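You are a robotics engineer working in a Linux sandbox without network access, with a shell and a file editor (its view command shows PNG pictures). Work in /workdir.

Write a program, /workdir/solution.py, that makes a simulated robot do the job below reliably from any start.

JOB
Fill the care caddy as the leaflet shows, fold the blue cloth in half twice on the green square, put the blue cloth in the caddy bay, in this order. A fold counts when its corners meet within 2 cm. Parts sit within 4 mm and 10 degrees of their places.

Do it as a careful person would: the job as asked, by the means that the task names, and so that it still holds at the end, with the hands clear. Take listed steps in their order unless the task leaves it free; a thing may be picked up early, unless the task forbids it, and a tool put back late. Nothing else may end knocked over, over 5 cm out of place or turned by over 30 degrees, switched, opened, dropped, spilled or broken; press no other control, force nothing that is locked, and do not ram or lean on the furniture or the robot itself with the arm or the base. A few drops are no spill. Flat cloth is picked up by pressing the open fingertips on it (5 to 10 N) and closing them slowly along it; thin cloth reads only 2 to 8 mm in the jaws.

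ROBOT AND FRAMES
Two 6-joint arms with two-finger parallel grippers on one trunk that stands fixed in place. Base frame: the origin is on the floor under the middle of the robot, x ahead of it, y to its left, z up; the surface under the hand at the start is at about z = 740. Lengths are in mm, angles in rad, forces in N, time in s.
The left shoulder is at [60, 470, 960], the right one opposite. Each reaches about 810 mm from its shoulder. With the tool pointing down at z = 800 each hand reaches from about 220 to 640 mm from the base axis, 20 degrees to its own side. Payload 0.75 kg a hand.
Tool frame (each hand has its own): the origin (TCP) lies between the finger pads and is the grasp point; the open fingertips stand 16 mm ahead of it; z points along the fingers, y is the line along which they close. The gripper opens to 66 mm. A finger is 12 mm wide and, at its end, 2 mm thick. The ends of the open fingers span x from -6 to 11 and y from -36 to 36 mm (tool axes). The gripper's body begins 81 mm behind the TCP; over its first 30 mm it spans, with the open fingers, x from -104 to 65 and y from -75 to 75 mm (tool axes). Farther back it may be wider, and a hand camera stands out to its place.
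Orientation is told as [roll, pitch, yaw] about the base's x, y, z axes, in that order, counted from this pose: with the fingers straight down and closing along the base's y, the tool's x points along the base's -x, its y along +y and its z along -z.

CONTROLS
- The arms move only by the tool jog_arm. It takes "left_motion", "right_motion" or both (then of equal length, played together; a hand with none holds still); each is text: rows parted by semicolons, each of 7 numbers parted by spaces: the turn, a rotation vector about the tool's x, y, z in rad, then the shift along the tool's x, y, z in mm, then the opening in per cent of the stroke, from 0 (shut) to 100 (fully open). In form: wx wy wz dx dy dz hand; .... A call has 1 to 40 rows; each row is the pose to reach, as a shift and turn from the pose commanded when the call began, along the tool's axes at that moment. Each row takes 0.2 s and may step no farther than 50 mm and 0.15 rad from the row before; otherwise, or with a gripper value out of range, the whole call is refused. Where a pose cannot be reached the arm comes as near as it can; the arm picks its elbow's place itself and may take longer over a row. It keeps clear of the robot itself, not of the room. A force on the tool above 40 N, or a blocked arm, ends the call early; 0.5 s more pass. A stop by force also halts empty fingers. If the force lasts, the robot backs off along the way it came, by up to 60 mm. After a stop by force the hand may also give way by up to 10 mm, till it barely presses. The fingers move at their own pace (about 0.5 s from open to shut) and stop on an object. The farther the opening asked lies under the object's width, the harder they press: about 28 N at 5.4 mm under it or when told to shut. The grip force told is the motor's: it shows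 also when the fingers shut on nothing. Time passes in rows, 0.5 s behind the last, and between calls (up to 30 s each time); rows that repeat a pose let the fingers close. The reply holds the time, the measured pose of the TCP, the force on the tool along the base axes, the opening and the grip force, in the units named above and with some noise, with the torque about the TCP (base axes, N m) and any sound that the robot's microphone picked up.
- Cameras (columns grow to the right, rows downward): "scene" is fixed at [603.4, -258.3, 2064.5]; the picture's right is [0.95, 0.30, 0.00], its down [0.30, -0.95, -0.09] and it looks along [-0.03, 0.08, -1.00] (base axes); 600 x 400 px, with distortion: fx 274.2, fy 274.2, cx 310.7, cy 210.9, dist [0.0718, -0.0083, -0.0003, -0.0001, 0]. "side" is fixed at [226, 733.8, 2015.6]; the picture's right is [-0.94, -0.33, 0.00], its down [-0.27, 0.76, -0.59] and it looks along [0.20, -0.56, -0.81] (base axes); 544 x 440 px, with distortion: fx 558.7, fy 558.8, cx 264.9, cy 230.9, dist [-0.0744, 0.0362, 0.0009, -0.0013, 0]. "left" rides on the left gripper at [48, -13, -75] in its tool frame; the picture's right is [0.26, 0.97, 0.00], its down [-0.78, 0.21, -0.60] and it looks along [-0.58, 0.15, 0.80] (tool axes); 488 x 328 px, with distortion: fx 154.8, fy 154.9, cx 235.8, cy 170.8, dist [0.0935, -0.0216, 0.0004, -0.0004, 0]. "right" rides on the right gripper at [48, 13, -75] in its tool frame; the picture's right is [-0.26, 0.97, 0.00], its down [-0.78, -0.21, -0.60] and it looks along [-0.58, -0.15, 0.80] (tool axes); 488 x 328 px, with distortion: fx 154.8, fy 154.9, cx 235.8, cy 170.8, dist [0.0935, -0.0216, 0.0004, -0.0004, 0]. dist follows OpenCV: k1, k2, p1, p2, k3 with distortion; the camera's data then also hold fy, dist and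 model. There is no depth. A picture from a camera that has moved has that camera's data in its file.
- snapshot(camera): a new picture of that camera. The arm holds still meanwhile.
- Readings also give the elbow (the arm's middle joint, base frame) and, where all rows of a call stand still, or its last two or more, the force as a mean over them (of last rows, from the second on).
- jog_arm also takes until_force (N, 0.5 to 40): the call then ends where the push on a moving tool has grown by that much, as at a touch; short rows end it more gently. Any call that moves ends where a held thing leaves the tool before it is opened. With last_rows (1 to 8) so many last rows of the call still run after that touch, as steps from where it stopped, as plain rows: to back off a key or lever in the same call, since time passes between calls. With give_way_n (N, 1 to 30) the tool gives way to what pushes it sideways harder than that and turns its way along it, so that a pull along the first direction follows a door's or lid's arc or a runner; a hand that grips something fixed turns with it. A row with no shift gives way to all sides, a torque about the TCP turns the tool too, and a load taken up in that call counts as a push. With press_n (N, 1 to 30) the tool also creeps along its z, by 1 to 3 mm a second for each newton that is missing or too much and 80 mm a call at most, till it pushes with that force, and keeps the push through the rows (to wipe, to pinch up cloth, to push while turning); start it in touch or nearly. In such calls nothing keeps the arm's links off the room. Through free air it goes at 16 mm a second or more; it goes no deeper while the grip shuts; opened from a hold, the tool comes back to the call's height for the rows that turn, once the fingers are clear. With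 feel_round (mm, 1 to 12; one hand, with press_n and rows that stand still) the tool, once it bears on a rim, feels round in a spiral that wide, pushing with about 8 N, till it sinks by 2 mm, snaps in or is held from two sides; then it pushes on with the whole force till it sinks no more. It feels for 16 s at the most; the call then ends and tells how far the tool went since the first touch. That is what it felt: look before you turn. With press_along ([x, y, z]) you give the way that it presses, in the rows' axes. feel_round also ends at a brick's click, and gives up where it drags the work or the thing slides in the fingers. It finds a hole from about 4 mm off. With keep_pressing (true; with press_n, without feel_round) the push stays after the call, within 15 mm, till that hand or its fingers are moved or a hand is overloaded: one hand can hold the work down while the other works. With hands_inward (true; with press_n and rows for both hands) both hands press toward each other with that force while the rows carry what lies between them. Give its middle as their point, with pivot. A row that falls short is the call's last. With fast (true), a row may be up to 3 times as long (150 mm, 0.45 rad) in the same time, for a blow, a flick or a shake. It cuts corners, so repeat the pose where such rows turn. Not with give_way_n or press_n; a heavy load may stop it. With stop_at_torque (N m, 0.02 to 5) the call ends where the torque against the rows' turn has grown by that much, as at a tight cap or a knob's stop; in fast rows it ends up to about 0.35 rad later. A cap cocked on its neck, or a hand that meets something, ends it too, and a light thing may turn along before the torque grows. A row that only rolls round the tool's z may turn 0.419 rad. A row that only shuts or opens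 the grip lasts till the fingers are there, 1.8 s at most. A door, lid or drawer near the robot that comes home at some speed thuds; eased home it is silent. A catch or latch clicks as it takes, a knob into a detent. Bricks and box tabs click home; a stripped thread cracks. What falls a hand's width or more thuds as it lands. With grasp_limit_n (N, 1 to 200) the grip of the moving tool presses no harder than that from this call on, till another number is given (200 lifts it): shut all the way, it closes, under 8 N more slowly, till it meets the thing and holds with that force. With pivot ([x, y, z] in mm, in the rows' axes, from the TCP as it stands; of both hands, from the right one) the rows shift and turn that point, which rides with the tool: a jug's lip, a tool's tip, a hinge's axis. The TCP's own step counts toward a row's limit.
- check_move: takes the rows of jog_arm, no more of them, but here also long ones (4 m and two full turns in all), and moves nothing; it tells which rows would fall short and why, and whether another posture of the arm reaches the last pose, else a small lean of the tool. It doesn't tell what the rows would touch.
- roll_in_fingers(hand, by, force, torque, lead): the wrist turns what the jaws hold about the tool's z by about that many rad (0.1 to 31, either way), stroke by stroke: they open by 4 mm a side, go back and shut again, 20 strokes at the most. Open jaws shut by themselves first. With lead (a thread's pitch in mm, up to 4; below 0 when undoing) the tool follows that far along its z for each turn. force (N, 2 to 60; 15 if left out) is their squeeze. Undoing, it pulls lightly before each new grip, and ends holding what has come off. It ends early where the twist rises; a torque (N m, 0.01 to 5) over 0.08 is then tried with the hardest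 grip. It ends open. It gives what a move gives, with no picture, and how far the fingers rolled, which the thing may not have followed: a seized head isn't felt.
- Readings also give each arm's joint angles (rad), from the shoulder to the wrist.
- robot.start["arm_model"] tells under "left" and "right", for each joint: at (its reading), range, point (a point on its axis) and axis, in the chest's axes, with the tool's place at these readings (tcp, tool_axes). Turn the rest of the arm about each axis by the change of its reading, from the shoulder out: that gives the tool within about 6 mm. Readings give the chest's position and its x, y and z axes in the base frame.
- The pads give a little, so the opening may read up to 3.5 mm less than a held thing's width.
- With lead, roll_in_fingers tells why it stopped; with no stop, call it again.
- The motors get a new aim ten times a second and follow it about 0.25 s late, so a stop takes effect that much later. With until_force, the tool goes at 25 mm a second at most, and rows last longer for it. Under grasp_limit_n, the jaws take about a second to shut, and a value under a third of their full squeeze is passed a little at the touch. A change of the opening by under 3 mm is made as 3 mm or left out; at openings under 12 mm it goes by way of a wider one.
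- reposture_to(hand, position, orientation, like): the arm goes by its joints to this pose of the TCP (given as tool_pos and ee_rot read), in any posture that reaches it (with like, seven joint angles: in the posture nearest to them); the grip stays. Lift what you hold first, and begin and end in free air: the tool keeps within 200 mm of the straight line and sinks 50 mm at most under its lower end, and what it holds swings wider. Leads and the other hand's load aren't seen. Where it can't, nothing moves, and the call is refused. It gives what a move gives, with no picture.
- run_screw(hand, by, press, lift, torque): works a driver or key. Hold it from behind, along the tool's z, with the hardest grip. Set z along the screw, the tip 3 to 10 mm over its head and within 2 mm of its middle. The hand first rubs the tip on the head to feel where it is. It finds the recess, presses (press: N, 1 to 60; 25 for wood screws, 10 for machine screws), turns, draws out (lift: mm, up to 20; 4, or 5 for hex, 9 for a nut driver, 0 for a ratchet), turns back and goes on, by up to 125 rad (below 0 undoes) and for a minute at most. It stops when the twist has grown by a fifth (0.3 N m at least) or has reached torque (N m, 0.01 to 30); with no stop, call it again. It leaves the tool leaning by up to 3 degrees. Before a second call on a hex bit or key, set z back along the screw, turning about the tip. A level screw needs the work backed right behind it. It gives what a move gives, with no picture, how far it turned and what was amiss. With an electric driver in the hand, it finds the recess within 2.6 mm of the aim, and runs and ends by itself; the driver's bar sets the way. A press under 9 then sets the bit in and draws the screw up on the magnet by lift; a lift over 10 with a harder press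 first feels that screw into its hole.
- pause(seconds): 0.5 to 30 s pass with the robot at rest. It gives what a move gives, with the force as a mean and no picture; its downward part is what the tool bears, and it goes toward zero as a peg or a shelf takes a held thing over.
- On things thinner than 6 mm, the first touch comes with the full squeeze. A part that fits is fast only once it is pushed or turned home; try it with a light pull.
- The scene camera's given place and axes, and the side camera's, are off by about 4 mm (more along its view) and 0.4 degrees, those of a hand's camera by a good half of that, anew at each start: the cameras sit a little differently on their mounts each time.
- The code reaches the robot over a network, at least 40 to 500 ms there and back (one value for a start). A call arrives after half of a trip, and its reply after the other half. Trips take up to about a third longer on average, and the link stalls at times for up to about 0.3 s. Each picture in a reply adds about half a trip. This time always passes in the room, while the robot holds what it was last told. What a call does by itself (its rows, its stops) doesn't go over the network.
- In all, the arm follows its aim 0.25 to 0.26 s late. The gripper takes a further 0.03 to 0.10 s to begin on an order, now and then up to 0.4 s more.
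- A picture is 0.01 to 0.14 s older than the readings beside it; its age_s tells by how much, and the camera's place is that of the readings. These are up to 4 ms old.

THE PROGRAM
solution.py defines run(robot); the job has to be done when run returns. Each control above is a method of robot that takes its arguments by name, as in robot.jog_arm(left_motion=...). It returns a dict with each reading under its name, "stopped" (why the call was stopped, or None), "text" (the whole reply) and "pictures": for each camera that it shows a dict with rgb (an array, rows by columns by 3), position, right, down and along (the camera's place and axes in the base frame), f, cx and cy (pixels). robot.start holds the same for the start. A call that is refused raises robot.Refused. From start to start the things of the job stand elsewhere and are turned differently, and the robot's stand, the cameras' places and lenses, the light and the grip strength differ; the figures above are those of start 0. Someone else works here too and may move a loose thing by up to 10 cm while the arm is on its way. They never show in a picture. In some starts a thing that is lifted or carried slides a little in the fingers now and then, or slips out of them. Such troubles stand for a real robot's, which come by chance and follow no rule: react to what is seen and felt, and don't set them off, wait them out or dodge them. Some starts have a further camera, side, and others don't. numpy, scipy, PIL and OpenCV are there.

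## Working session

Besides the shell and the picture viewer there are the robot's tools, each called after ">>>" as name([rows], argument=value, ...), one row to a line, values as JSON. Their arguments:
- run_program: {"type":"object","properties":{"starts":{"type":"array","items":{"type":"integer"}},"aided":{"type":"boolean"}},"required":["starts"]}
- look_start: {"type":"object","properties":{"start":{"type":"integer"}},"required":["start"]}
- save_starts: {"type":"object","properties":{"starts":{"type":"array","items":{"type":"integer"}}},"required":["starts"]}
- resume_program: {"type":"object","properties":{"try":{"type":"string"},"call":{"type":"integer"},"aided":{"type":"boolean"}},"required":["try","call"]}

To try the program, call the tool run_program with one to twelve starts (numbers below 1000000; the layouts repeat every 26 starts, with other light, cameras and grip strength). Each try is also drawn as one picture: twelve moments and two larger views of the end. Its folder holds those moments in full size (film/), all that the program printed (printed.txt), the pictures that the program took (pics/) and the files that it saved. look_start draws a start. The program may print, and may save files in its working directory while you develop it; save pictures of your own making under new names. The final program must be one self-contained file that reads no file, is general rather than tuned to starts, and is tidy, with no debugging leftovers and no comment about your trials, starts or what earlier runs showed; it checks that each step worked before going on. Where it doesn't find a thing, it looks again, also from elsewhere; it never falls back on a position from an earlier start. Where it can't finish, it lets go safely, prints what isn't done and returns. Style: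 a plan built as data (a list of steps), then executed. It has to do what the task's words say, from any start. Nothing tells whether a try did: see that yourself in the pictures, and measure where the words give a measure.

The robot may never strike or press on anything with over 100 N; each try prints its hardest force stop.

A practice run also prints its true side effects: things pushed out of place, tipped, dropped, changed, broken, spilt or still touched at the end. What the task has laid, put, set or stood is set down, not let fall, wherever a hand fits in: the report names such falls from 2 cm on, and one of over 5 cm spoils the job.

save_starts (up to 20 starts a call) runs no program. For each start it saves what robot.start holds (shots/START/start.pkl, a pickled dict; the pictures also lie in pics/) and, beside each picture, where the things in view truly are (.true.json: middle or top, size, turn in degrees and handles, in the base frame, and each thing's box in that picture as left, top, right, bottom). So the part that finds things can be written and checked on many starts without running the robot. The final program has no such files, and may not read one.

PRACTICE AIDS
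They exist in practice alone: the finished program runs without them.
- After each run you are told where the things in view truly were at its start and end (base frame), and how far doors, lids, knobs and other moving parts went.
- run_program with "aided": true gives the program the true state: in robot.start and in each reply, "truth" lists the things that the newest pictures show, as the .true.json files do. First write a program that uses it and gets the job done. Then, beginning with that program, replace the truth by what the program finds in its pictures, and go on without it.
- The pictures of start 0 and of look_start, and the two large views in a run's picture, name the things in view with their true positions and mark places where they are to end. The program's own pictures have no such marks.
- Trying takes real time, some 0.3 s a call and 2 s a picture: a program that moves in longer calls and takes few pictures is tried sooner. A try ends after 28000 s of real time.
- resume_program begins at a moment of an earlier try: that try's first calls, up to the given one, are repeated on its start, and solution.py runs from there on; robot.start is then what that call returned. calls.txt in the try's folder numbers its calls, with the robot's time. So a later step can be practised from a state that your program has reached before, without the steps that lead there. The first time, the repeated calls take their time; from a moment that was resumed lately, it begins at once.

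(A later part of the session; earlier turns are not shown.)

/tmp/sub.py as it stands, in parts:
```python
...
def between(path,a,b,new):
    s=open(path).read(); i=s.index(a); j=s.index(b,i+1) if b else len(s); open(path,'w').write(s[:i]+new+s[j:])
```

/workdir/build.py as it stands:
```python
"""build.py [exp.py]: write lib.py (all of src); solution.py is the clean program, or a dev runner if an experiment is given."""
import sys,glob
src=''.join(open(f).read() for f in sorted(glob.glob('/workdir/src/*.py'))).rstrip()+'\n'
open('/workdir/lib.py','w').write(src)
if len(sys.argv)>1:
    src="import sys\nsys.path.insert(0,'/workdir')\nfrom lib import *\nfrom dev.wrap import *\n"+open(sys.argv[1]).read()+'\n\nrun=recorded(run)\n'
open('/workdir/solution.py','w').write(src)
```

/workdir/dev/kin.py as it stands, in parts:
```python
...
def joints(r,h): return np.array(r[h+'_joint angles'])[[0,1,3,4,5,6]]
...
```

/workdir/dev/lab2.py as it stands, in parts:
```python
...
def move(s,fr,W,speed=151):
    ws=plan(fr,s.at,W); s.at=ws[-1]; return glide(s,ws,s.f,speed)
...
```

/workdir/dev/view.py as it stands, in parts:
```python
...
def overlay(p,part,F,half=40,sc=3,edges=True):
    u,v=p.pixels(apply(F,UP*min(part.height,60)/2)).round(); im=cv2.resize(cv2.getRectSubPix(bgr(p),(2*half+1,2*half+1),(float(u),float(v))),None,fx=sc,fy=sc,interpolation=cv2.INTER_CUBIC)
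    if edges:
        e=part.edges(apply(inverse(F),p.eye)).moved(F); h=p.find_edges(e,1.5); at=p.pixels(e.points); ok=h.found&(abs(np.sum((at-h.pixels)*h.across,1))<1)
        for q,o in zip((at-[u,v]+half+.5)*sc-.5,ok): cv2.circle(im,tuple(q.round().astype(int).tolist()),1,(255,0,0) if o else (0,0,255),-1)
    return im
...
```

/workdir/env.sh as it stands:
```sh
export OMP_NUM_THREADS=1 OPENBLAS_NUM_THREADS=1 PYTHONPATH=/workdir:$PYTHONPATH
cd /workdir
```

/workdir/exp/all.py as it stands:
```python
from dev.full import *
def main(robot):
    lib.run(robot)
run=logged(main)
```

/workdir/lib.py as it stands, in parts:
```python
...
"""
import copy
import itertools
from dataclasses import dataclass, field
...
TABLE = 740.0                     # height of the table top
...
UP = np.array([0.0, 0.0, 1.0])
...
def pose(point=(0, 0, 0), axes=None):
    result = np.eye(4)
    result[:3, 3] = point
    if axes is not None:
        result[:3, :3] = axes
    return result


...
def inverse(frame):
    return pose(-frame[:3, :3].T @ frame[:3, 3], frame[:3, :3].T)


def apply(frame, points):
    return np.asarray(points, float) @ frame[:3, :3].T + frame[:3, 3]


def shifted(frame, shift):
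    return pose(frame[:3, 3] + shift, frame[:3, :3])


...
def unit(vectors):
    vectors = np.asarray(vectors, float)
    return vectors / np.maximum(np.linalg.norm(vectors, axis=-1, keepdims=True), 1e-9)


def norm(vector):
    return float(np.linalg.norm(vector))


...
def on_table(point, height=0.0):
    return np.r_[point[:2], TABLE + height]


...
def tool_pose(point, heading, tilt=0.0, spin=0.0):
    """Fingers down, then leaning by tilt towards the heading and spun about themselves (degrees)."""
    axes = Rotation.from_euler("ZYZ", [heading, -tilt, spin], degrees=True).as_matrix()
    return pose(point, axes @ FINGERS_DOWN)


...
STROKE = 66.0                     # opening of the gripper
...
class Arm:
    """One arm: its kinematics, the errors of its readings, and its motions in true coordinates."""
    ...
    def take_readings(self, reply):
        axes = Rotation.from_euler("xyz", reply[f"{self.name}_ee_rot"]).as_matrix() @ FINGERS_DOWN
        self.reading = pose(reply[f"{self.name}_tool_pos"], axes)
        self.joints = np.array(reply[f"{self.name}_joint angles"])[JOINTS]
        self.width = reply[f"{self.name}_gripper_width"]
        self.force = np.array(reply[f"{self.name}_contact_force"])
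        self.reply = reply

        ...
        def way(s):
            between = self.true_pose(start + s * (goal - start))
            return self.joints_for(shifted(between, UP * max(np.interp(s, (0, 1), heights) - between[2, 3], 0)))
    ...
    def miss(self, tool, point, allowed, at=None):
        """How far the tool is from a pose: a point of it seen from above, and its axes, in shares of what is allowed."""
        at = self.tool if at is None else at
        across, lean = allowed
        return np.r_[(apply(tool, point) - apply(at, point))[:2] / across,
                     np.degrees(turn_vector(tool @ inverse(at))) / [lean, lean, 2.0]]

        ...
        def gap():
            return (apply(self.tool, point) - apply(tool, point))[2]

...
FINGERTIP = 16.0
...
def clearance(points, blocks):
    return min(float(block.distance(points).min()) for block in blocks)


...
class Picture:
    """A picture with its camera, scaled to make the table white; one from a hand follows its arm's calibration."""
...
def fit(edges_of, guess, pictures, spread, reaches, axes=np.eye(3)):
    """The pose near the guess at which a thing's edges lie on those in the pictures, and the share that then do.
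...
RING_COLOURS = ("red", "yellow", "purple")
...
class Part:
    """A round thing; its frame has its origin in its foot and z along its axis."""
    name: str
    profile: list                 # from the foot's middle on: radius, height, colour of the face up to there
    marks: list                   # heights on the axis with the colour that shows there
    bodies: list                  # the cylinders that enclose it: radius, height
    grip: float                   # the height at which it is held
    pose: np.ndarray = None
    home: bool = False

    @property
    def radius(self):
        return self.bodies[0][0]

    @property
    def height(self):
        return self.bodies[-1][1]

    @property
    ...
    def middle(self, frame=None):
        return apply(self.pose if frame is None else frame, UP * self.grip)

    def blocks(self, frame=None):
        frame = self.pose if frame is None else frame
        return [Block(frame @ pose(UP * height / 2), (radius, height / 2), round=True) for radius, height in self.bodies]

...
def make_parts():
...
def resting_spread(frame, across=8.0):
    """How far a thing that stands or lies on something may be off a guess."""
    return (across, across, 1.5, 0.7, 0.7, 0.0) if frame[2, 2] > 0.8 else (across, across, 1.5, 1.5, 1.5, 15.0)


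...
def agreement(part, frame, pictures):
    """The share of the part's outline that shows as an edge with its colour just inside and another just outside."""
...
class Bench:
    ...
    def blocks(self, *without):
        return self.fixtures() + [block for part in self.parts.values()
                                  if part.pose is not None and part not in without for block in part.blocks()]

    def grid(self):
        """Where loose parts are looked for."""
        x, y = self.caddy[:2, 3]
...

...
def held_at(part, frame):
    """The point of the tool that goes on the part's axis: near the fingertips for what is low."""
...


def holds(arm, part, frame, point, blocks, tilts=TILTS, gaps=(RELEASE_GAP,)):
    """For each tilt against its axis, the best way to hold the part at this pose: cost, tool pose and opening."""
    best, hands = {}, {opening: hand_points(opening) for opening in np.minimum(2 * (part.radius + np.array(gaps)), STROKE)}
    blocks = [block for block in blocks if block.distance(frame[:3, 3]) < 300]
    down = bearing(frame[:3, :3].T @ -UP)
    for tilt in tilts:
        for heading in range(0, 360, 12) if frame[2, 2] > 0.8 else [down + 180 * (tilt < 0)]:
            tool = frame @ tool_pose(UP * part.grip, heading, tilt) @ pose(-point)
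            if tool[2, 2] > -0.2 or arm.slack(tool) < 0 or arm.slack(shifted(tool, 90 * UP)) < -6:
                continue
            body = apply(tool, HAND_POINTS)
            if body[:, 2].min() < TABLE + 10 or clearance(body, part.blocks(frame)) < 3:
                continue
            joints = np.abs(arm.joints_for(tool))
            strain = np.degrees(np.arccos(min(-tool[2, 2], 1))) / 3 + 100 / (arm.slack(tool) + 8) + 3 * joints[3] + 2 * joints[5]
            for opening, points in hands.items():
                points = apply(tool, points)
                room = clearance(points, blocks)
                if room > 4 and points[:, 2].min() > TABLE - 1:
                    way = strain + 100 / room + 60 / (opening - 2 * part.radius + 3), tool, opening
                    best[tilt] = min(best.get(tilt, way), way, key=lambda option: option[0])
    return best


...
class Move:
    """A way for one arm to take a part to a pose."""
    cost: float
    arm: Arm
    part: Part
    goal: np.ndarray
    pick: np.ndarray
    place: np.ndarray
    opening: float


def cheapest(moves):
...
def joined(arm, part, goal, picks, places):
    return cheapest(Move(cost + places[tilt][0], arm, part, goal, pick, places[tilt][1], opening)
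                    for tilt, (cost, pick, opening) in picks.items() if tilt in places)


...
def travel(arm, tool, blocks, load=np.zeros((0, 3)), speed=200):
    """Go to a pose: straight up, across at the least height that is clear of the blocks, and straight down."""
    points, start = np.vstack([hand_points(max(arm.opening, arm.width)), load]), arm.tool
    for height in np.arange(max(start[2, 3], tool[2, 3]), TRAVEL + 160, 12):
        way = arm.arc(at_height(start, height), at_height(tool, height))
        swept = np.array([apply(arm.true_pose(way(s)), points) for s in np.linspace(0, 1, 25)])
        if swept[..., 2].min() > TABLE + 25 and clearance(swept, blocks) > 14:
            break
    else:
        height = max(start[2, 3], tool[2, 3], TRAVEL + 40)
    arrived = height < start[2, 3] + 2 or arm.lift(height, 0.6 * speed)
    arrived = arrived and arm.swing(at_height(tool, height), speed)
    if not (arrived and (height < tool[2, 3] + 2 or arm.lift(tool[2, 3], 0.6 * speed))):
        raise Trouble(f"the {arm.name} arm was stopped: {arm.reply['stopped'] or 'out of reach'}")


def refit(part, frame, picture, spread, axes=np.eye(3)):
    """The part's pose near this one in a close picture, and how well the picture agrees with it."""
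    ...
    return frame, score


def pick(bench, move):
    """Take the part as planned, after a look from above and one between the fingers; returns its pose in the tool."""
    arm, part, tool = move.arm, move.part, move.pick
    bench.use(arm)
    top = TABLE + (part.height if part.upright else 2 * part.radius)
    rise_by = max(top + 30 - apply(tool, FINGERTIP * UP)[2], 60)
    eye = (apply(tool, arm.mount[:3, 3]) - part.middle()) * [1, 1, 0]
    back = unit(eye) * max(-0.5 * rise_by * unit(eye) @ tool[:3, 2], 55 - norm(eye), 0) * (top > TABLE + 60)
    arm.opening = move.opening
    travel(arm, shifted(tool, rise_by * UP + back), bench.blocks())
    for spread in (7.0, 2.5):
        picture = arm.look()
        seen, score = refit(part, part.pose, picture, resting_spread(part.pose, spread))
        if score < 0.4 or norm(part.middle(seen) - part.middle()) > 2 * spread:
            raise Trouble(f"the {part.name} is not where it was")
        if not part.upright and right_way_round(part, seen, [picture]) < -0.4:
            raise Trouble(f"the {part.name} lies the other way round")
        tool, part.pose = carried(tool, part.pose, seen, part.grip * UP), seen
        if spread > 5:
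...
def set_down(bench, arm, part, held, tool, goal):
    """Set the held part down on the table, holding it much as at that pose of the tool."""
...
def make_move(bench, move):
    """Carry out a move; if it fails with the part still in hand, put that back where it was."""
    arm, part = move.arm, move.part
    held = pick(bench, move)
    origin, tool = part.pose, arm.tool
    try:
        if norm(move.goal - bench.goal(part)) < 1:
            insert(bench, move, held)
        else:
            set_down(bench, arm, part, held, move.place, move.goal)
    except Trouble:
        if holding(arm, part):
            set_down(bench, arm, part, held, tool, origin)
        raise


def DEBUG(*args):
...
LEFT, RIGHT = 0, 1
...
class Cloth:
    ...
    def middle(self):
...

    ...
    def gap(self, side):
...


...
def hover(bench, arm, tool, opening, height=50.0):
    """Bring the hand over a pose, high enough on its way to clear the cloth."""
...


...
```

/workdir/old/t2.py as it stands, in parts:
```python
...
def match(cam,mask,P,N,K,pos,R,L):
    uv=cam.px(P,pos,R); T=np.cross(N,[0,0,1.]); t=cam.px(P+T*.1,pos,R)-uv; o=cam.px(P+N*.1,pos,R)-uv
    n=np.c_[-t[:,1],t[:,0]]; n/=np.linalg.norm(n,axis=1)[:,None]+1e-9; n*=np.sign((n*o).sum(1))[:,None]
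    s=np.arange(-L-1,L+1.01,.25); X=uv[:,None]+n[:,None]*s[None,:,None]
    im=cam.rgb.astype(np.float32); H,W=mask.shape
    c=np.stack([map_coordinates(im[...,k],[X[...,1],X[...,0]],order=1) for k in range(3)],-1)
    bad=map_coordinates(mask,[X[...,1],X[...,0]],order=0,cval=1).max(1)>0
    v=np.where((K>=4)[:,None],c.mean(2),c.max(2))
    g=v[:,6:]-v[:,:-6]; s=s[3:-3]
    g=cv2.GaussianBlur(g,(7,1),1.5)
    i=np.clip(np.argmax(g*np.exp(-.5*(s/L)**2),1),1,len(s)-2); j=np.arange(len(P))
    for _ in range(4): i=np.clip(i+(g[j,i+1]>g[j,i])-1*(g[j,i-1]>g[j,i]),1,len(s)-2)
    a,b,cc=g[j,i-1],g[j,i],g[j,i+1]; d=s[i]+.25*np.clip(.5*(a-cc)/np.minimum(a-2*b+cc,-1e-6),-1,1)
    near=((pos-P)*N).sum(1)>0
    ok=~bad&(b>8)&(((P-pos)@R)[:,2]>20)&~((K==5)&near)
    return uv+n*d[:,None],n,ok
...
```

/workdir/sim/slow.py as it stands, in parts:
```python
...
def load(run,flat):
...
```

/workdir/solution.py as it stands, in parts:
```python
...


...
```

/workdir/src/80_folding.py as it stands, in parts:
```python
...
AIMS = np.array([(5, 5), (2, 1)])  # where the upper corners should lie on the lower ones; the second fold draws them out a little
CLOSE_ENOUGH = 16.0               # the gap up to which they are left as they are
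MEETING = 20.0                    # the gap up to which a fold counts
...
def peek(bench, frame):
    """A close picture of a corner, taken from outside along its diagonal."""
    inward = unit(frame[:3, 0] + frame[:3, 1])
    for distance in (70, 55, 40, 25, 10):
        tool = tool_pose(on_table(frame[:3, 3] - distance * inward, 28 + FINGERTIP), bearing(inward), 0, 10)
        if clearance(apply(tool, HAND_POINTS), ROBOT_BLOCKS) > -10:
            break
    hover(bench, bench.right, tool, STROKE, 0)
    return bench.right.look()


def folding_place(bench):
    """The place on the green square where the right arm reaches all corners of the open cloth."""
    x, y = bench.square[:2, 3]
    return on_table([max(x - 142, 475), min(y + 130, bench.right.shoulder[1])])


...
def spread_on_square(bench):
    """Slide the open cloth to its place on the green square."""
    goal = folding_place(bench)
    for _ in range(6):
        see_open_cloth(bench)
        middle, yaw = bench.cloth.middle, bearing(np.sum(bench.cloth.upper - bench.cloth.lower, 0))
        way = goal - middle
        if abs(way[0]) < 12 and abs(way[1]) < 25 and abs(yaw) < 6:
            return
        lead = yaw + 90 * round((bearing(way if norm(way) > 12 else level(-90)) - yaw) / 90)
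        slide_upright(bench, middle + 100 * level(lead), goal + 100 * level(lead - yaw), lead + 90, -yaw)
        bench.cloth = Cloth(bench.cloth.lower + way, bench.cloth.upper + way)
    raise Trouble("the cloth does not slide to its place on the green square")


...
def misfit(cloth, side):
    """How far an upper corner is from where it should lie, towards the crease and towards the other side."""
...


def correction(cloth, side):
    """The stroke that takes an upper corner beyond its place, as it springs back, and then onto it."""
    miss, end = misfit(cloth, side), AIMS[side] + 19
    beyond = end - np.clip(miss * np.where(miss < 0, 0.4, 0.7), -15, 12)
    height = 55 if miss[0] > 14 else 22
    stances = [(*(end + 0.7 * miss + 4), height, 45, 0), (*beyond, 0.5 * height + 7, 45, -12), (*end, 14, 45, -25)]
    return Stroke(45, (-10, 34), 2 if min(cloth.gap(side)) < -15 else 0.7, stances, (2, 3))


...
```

View /workdir/v/a.png

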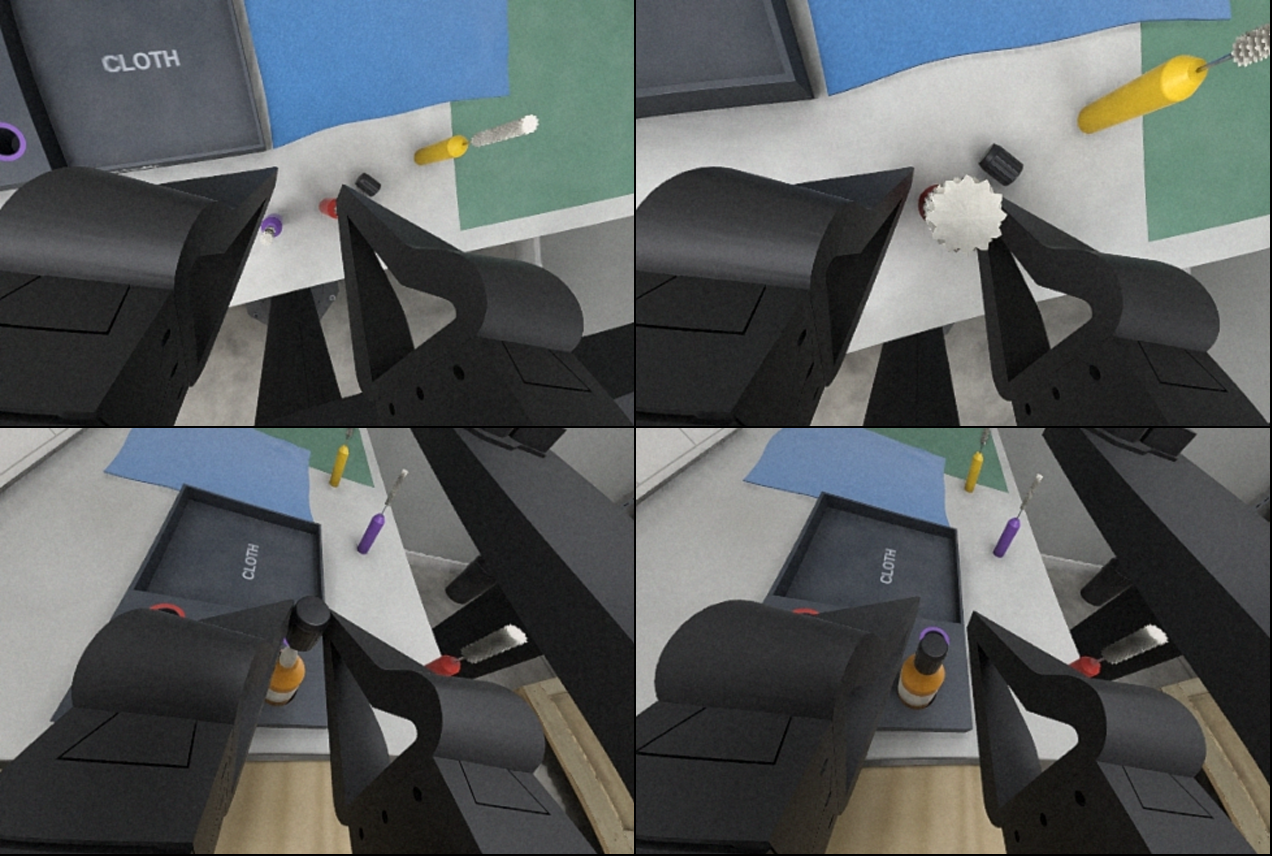

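```bash
cd /workdir; . ./env.sh; cat > /tmp/e.py <<'EOF'
from dev.sub import *
p='src/50_parts.py'
sub(p,"    home: bool = False\n","    home: bool = False\n    mishaps: list = field(default_factory=list)      # the arms and tilts with which a move of it went wrong\n")
p='src/60_handling.py'
sub(p,"""+ 3 * joints[3] + 2 * joints[5]
""","""+ 3 * joints[3] + 2 * joints[5]
            strain += 8 * part.mishaps.count((arm, tilt))
            if part.name in RING_COLOURS:        # seen from nearly along its axis, a brush's bristles hide its handle
                eye = apply(inverse(frame) @ tool, arm.mount[:3, 3]) - UP * part.grip
                strain += 2 * max(24 - np.degrees(np.arccos(unit(eye)[2])), 0)
""")
sub(p,"    opening: float\n","    opening: float\n    tilt: float\n")
sub(p,"places[tilt][1], opening)","places[tilt][1], opening, tilt)")
p='src/65_filling.py'
sub(p,"clearance(swept, blocks) > 14","clearance(swept, blocks) > 24")
between(p,"    back = unit(eye) *","    for spread in (7.0","""    least = max(-0.5 * rise_by * unit(eye) @ tool[:3, 2], 55 - norm(eye), 0) * (top > TABLE + 60)
    for back in np.outer(least + np.arange(0, 51, 10), unit(eye)):
        _, down, ahead = apply(inverse(shifted(tool, rise_by * UP + back) @ arm.mount), part.pose[:3, 3])
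        if down > -0.95 * ahead:
            break
    arm.opening = move.opening
    travel(arm, shifted(tool, rise_by * UP + back), bench.blocks())
""")
between(p,"    held = pick(bench, move)\n","    origin, tool","    part.mishaps.append((arm, move.tilt))\n    held = pick(bench, move)\n")
sub(p,"            set_down(bench, arm, part, held, tool, origin)\n        raise\n","            set_down(bench, arm, part, held, tool, origin)\n        raise\n    part.mishaps.pop()\n")
p='src/80_folding.py'
sub(p,"    hover(bench, bench.right, tool, STROKE, 0)\n","    with contextlib.suppress(Trouble):\n        hover(bench, bench.right, tool, STROKE, 0)\n")
sub('src/00_head.py',"import copy\n","import contextlib\nimport copy\n")
sub(p,"""    return on_table([max(x - 142, 475), min(y + 130, bench.right.shoulder[1])])
""","""    x = max(x - 142, 475)
    return on_table([x, min(y + 130, bench.right.shoulder[1] - 3 * (x - 475))])
""")
sub(p,"""        if abs(way[0]) < 12 and abs(way[1]) < 25 and abs(yaw) < 6:
""","""        in_reach = norm((bench.cloth.upper[LEFT] - bench.right.shoulder)[:2]) < 592
        if abs(way[0]) < 12 and abs(way[1]) < 25 and abs(yaw) < 6 and in_reach:
""")
sub(p,"CLOSE_ENOUGH = 16.0 ","CLOSE_ENOUGH = 17.5 ")
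between(p,"    miss, end = misfit","    height = 55","""    miss = misfit(cloth, side)
    end = AIMS[side] + 19 + np.clip(0.35 * miss, -7, 4 * (side == RIGHT))
    beyond = end - np.clip(0.7 * miss, 0, 12) * (miss[0] > 0)
""")
sub(p,"""    for _ in range(6):
        misses = [norm(bench.cloth.gap(side)) for side in (LEFT, RIGHT)]
""","""    for _ in range(4):
        left, right = map(bench.cloth.gap, (LEFT, RIGHT))
        misses = norm(left), norm(right) - 2.5 * (min(right) > 0)
""")
EOF
python /tmp/e.py; python build.py exp/all.py; python - <<'EOF'
import pickle,glob
# how the first look would be backed off: replay geometry for a few tilts
from lib import *
import numpy as np
start=pickle.load(open(sorted(glob.glob('shots/*/start.pkl'))[0],'rb'))
class R: pass
r=R(); r.start=start
arm=Arm(r,'left'); parts=make_parts()
for name in ('bottle','red','tub','cap'):
  part=parts[name]; part.pose=pose([400,100,TABLE])
  for tilt in (-65,-50,-40,-20,0,20,40,50,65):
    tool=part.pose@tool_pose(UP*part.grip,0,tilt)@pose(-held_at(part,part.pose))
    top=TABLE+part.height; rise_by=max(top+30-apply(tool,FINGERTIP*UP)[2],60)
    eye=(apply(tool,arm.mount[:3,3])-part.middle())*[1,1,0]
    least=max(-0.5*rise_by*unit(eye)@tool[:3,2],55-norm(eye),0)*(top>TABLE+60)
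    for back in np.outer(least+np.arange(0,51,10),unit(eye)):
        _,down,ahead=apply(inverse(shifted(tool,rise_by*UP+back)@arm.mount),part.pose[:3,3])
        if down>-0.95*ahead: break
    e=apply(inverse(part.pose)@tool,arm.mount[:3,3])-UP*part.grip
    print(name,tilt,'least %.0f back %.0f ratio %.2f endon %.0f'%(least,norm(back),down/ahead,np.degrees(np.arccos(unit(e)[2]))))
EOF
```

```text
bottle -65 least 37 back 37 ratio 0.09 endon 35
bottle -50 least 31 back 31 ratio -0.02 endon 21
bottle -40 least 36 back 36 ratio -0.11 endon 12
bottle -20 least 35 back 35 ratio -0.08 endon 13
bottle 0 least 9 back 9 ratio -0.41 endon 31
bottle 20 least 15 back 15 ratio -0.63 endon 51
bottle 40 least 27 back 27 ratio -0.87 endon 71
bottle 50 least 32 back 42 ratio -0.94 endon 81
bottle 65 least 36 back 86 ratio -0.96 endon 96
red -65 least 45 back 45 ratio 0.09 endon 35
red -50 least 37 back 37 ratio -0.03 endon 21
red -40 least 36 back 36 ratio -0.10 endon 12
red -20 least 35 back 35 ratio -0.09 endon 13
red 0 least 9 back 9 ratio -0.43 endon 31
red 20 least 18 back 18 ratio -0.66 endon 51
red 40 least 33 back 33 ratio -0.91 endon 71
red 50 least 38 back 58 ratio -0.93 endon 81
red 65 least 43 back 93 ratio -1.04 endon 96
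tub -65 least 0 back 0 ratio 0.21 endon 35
tub -50 least 0 back 0 ratio 0.07 endon 21
tub -40 least 0 back 0 ratio -0.02 endon 12
tub -20 least 0 back 0 ratio -0.21 endon 13
tub 0 least 0 back 0 ratio -0.40 endon 31
tub 20 least 0 back 0 ratio -0.63 endon 51
tub 40 least 0 back 0 ratio -0.91 endon 71
tub 50 least 0 back 20 ratio -0.89 endon 81
tub 65 least 0 back 50 ratio -0.93 endon 96
cap -65 least 0 back 0 ratio 0.11 endon 39
cap -50 least 0 back 0 ratio 0.00 endon 24
cap -40 least 0 back 0 ratio -0.07 endon 15
cap -20 least 0 back 0 ratio -0.22 endon 10
cap 0 least 0 back 0 ratio -0.38 endon 28
cap 20 least 0 back 0 ratio -0.55 endon 47
cap 40 least 0 back 0 ratio -0.74 endon 67
cap 50 least 0 back 0 ratio -0.84 endon 77
cap 65 least 0 back 10 ratio -0.92 endon 92
```

```bash
cd /workdir; . ./env.sh; cat runs/094_start14/pics/159_left.json | tr -d ' \n' | cut -c1-600; echo; python - <<'EOF'
import json,numpy as np
d=json.load(open('runs/094_start14/pics/159_left.json'))
for z in (740,775,810,830):
    v=np.array([323,-193,z])-d['position']; print(z,v@d['right']/(v@d['along']),v@d['down']/(v@d['along']))
EOF
```

```text
{"position":[254.6,-102.8,883.6],"right":[0.787,0.602,-0.1348],"down":[0.1576,0.0151,0.9874],"along":[0.5965,-0.7983,-0.083],"f":154.8,"cx":235.8,"cy":170.8,"fy":154.9,"dist":[0.0935,-0.0216,0.0004,-0.0004,0],"model":"radial","age_s":0.045}

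740 0.151433309125615 -1.061308438669513
775 0.11631552048553843 -0.8029302979304237
810 0.07948194718190299 -0.5319283198585626
830 0.057614762085644075 -0.3710411214567505
```

```bash
cd /workdir; . ./env.sh; cat > /tmp/t1.py <<'EOF'
from dev.view import *
import pickle,sys
start,log=pickle.load(open('runs/094_start14/log.pkl','rb'))
ck=pickle.load(open('runs/094_start14/ck_0038.pkl','rb')); b=ck[1]
print(type(b)); b=b[0] if isinstance(b,tuple) else b
arm=b.left
for i,(n,kw,rep) in enumerate(log,1):
    if n=='jog_arm': arm.take_readings(rep)
    if n=='snapshot' and kw['camera']=='left' and np.allclose(rep['pictures']['left']['position'],[254.6,-102.8,883.6],atol=.2):
        p=Picture(rep['pictures']['left'],arm); T={t['name']:t for t in rep['truth']}; break
part=make_parts()['bottle']
tc=[t for t in start['truth'] if t['name']=='care caddy'][0]['centre']
F=pose(on_table(np.array([323,-193,0.])+(b.caddy[:3,3]-tc)))
ims=[overlay(p,part,F,60)]
for reaches in ((8,5,3,2,1.5),(14,10,7,5,3,2,1.5)):
    G,_=fit(part.edges,F,[p],resting_spread(F,7),reaches); print((G-F)[:3,3],agreement(part,G,[p])); ims.append(overlay(p,part,G,60))
grid(ims,3)
EOF
python /tmp/t1.py
```

```text
<class 'lib.Bench'>
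[-3.89129734  2.41267431 -2.78095551] 0.7932364723899148
[-3.887061    2.42194343 -2.79566594] 0.7939340764825994
```

View /workdir/v/a.png

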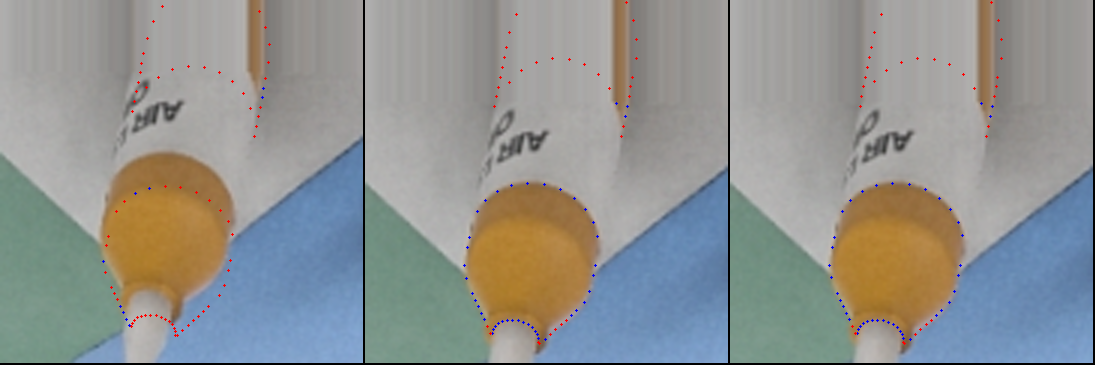

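```bash
cd /workdir; . ./env.sh; cat > /tmp/e.py <<'EOF'
from dev.sub import *
p='src/65_filling.py'
between(p,"    least = max(","    arm.opening = move.opening","""    back = unit(eye) * max(-0.5 * rise_by * unit(eye) @ tool[:3, 2], 55 - norm(eye), 0) * (top > TABLE + 60)
""")
between(p,"    frame, _ = fit(part.edges, frame, [picture], spread, (8","def pick(","""    best, best_score = frame, 0.0
    for reaches in ((8, 5, 3, 2, 1.5), (22, 15, 10, 7, 5, 3, 2, 1.5)):
        seen, _ = fit(part.edges, frame, [picture], spread, reaches, axes)
        score = agreement(part, seen, [picture])
        if best_score < 0.4 and score > best_score + 0.1:
            best, best_score = seen, score
    print("   refit %s %.2f" % (part.name, best_score))
    return best, best_score


""")
EOF
python /tmp/e.py; python build.py exp/all.py; cat >> /tmp/t1.py <<'EOF'
import lib
for d in ((3,-2,0),(4,-4,0),(0,-5,0),(5,0,0)):
    G,s=refit(part,shifted(F,d),p,resting_spread(F,7)); print((G-F)[:3,3])
EOF
python /tmp/t1.py
```

```text
<class 'lib.Bench'>
[-3.89129734  2.41267431 -2.78095551] 0.7932364723899148
[-3.887061    2.42194343 -2.79566594] 0.7939340764825994
   refit bottle 0.79
[-3.83505999  2.3786443  -2.81378151]
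   refit bottle 0.79
[-3.81111075  2.3427325  -2.85464313]
   refit bottle 0.79
[-3.86985281  2.36916393 -2.80090358]
   refit bottle 0.79
[-3.81652207  2.37779897 -2.83555811]
```

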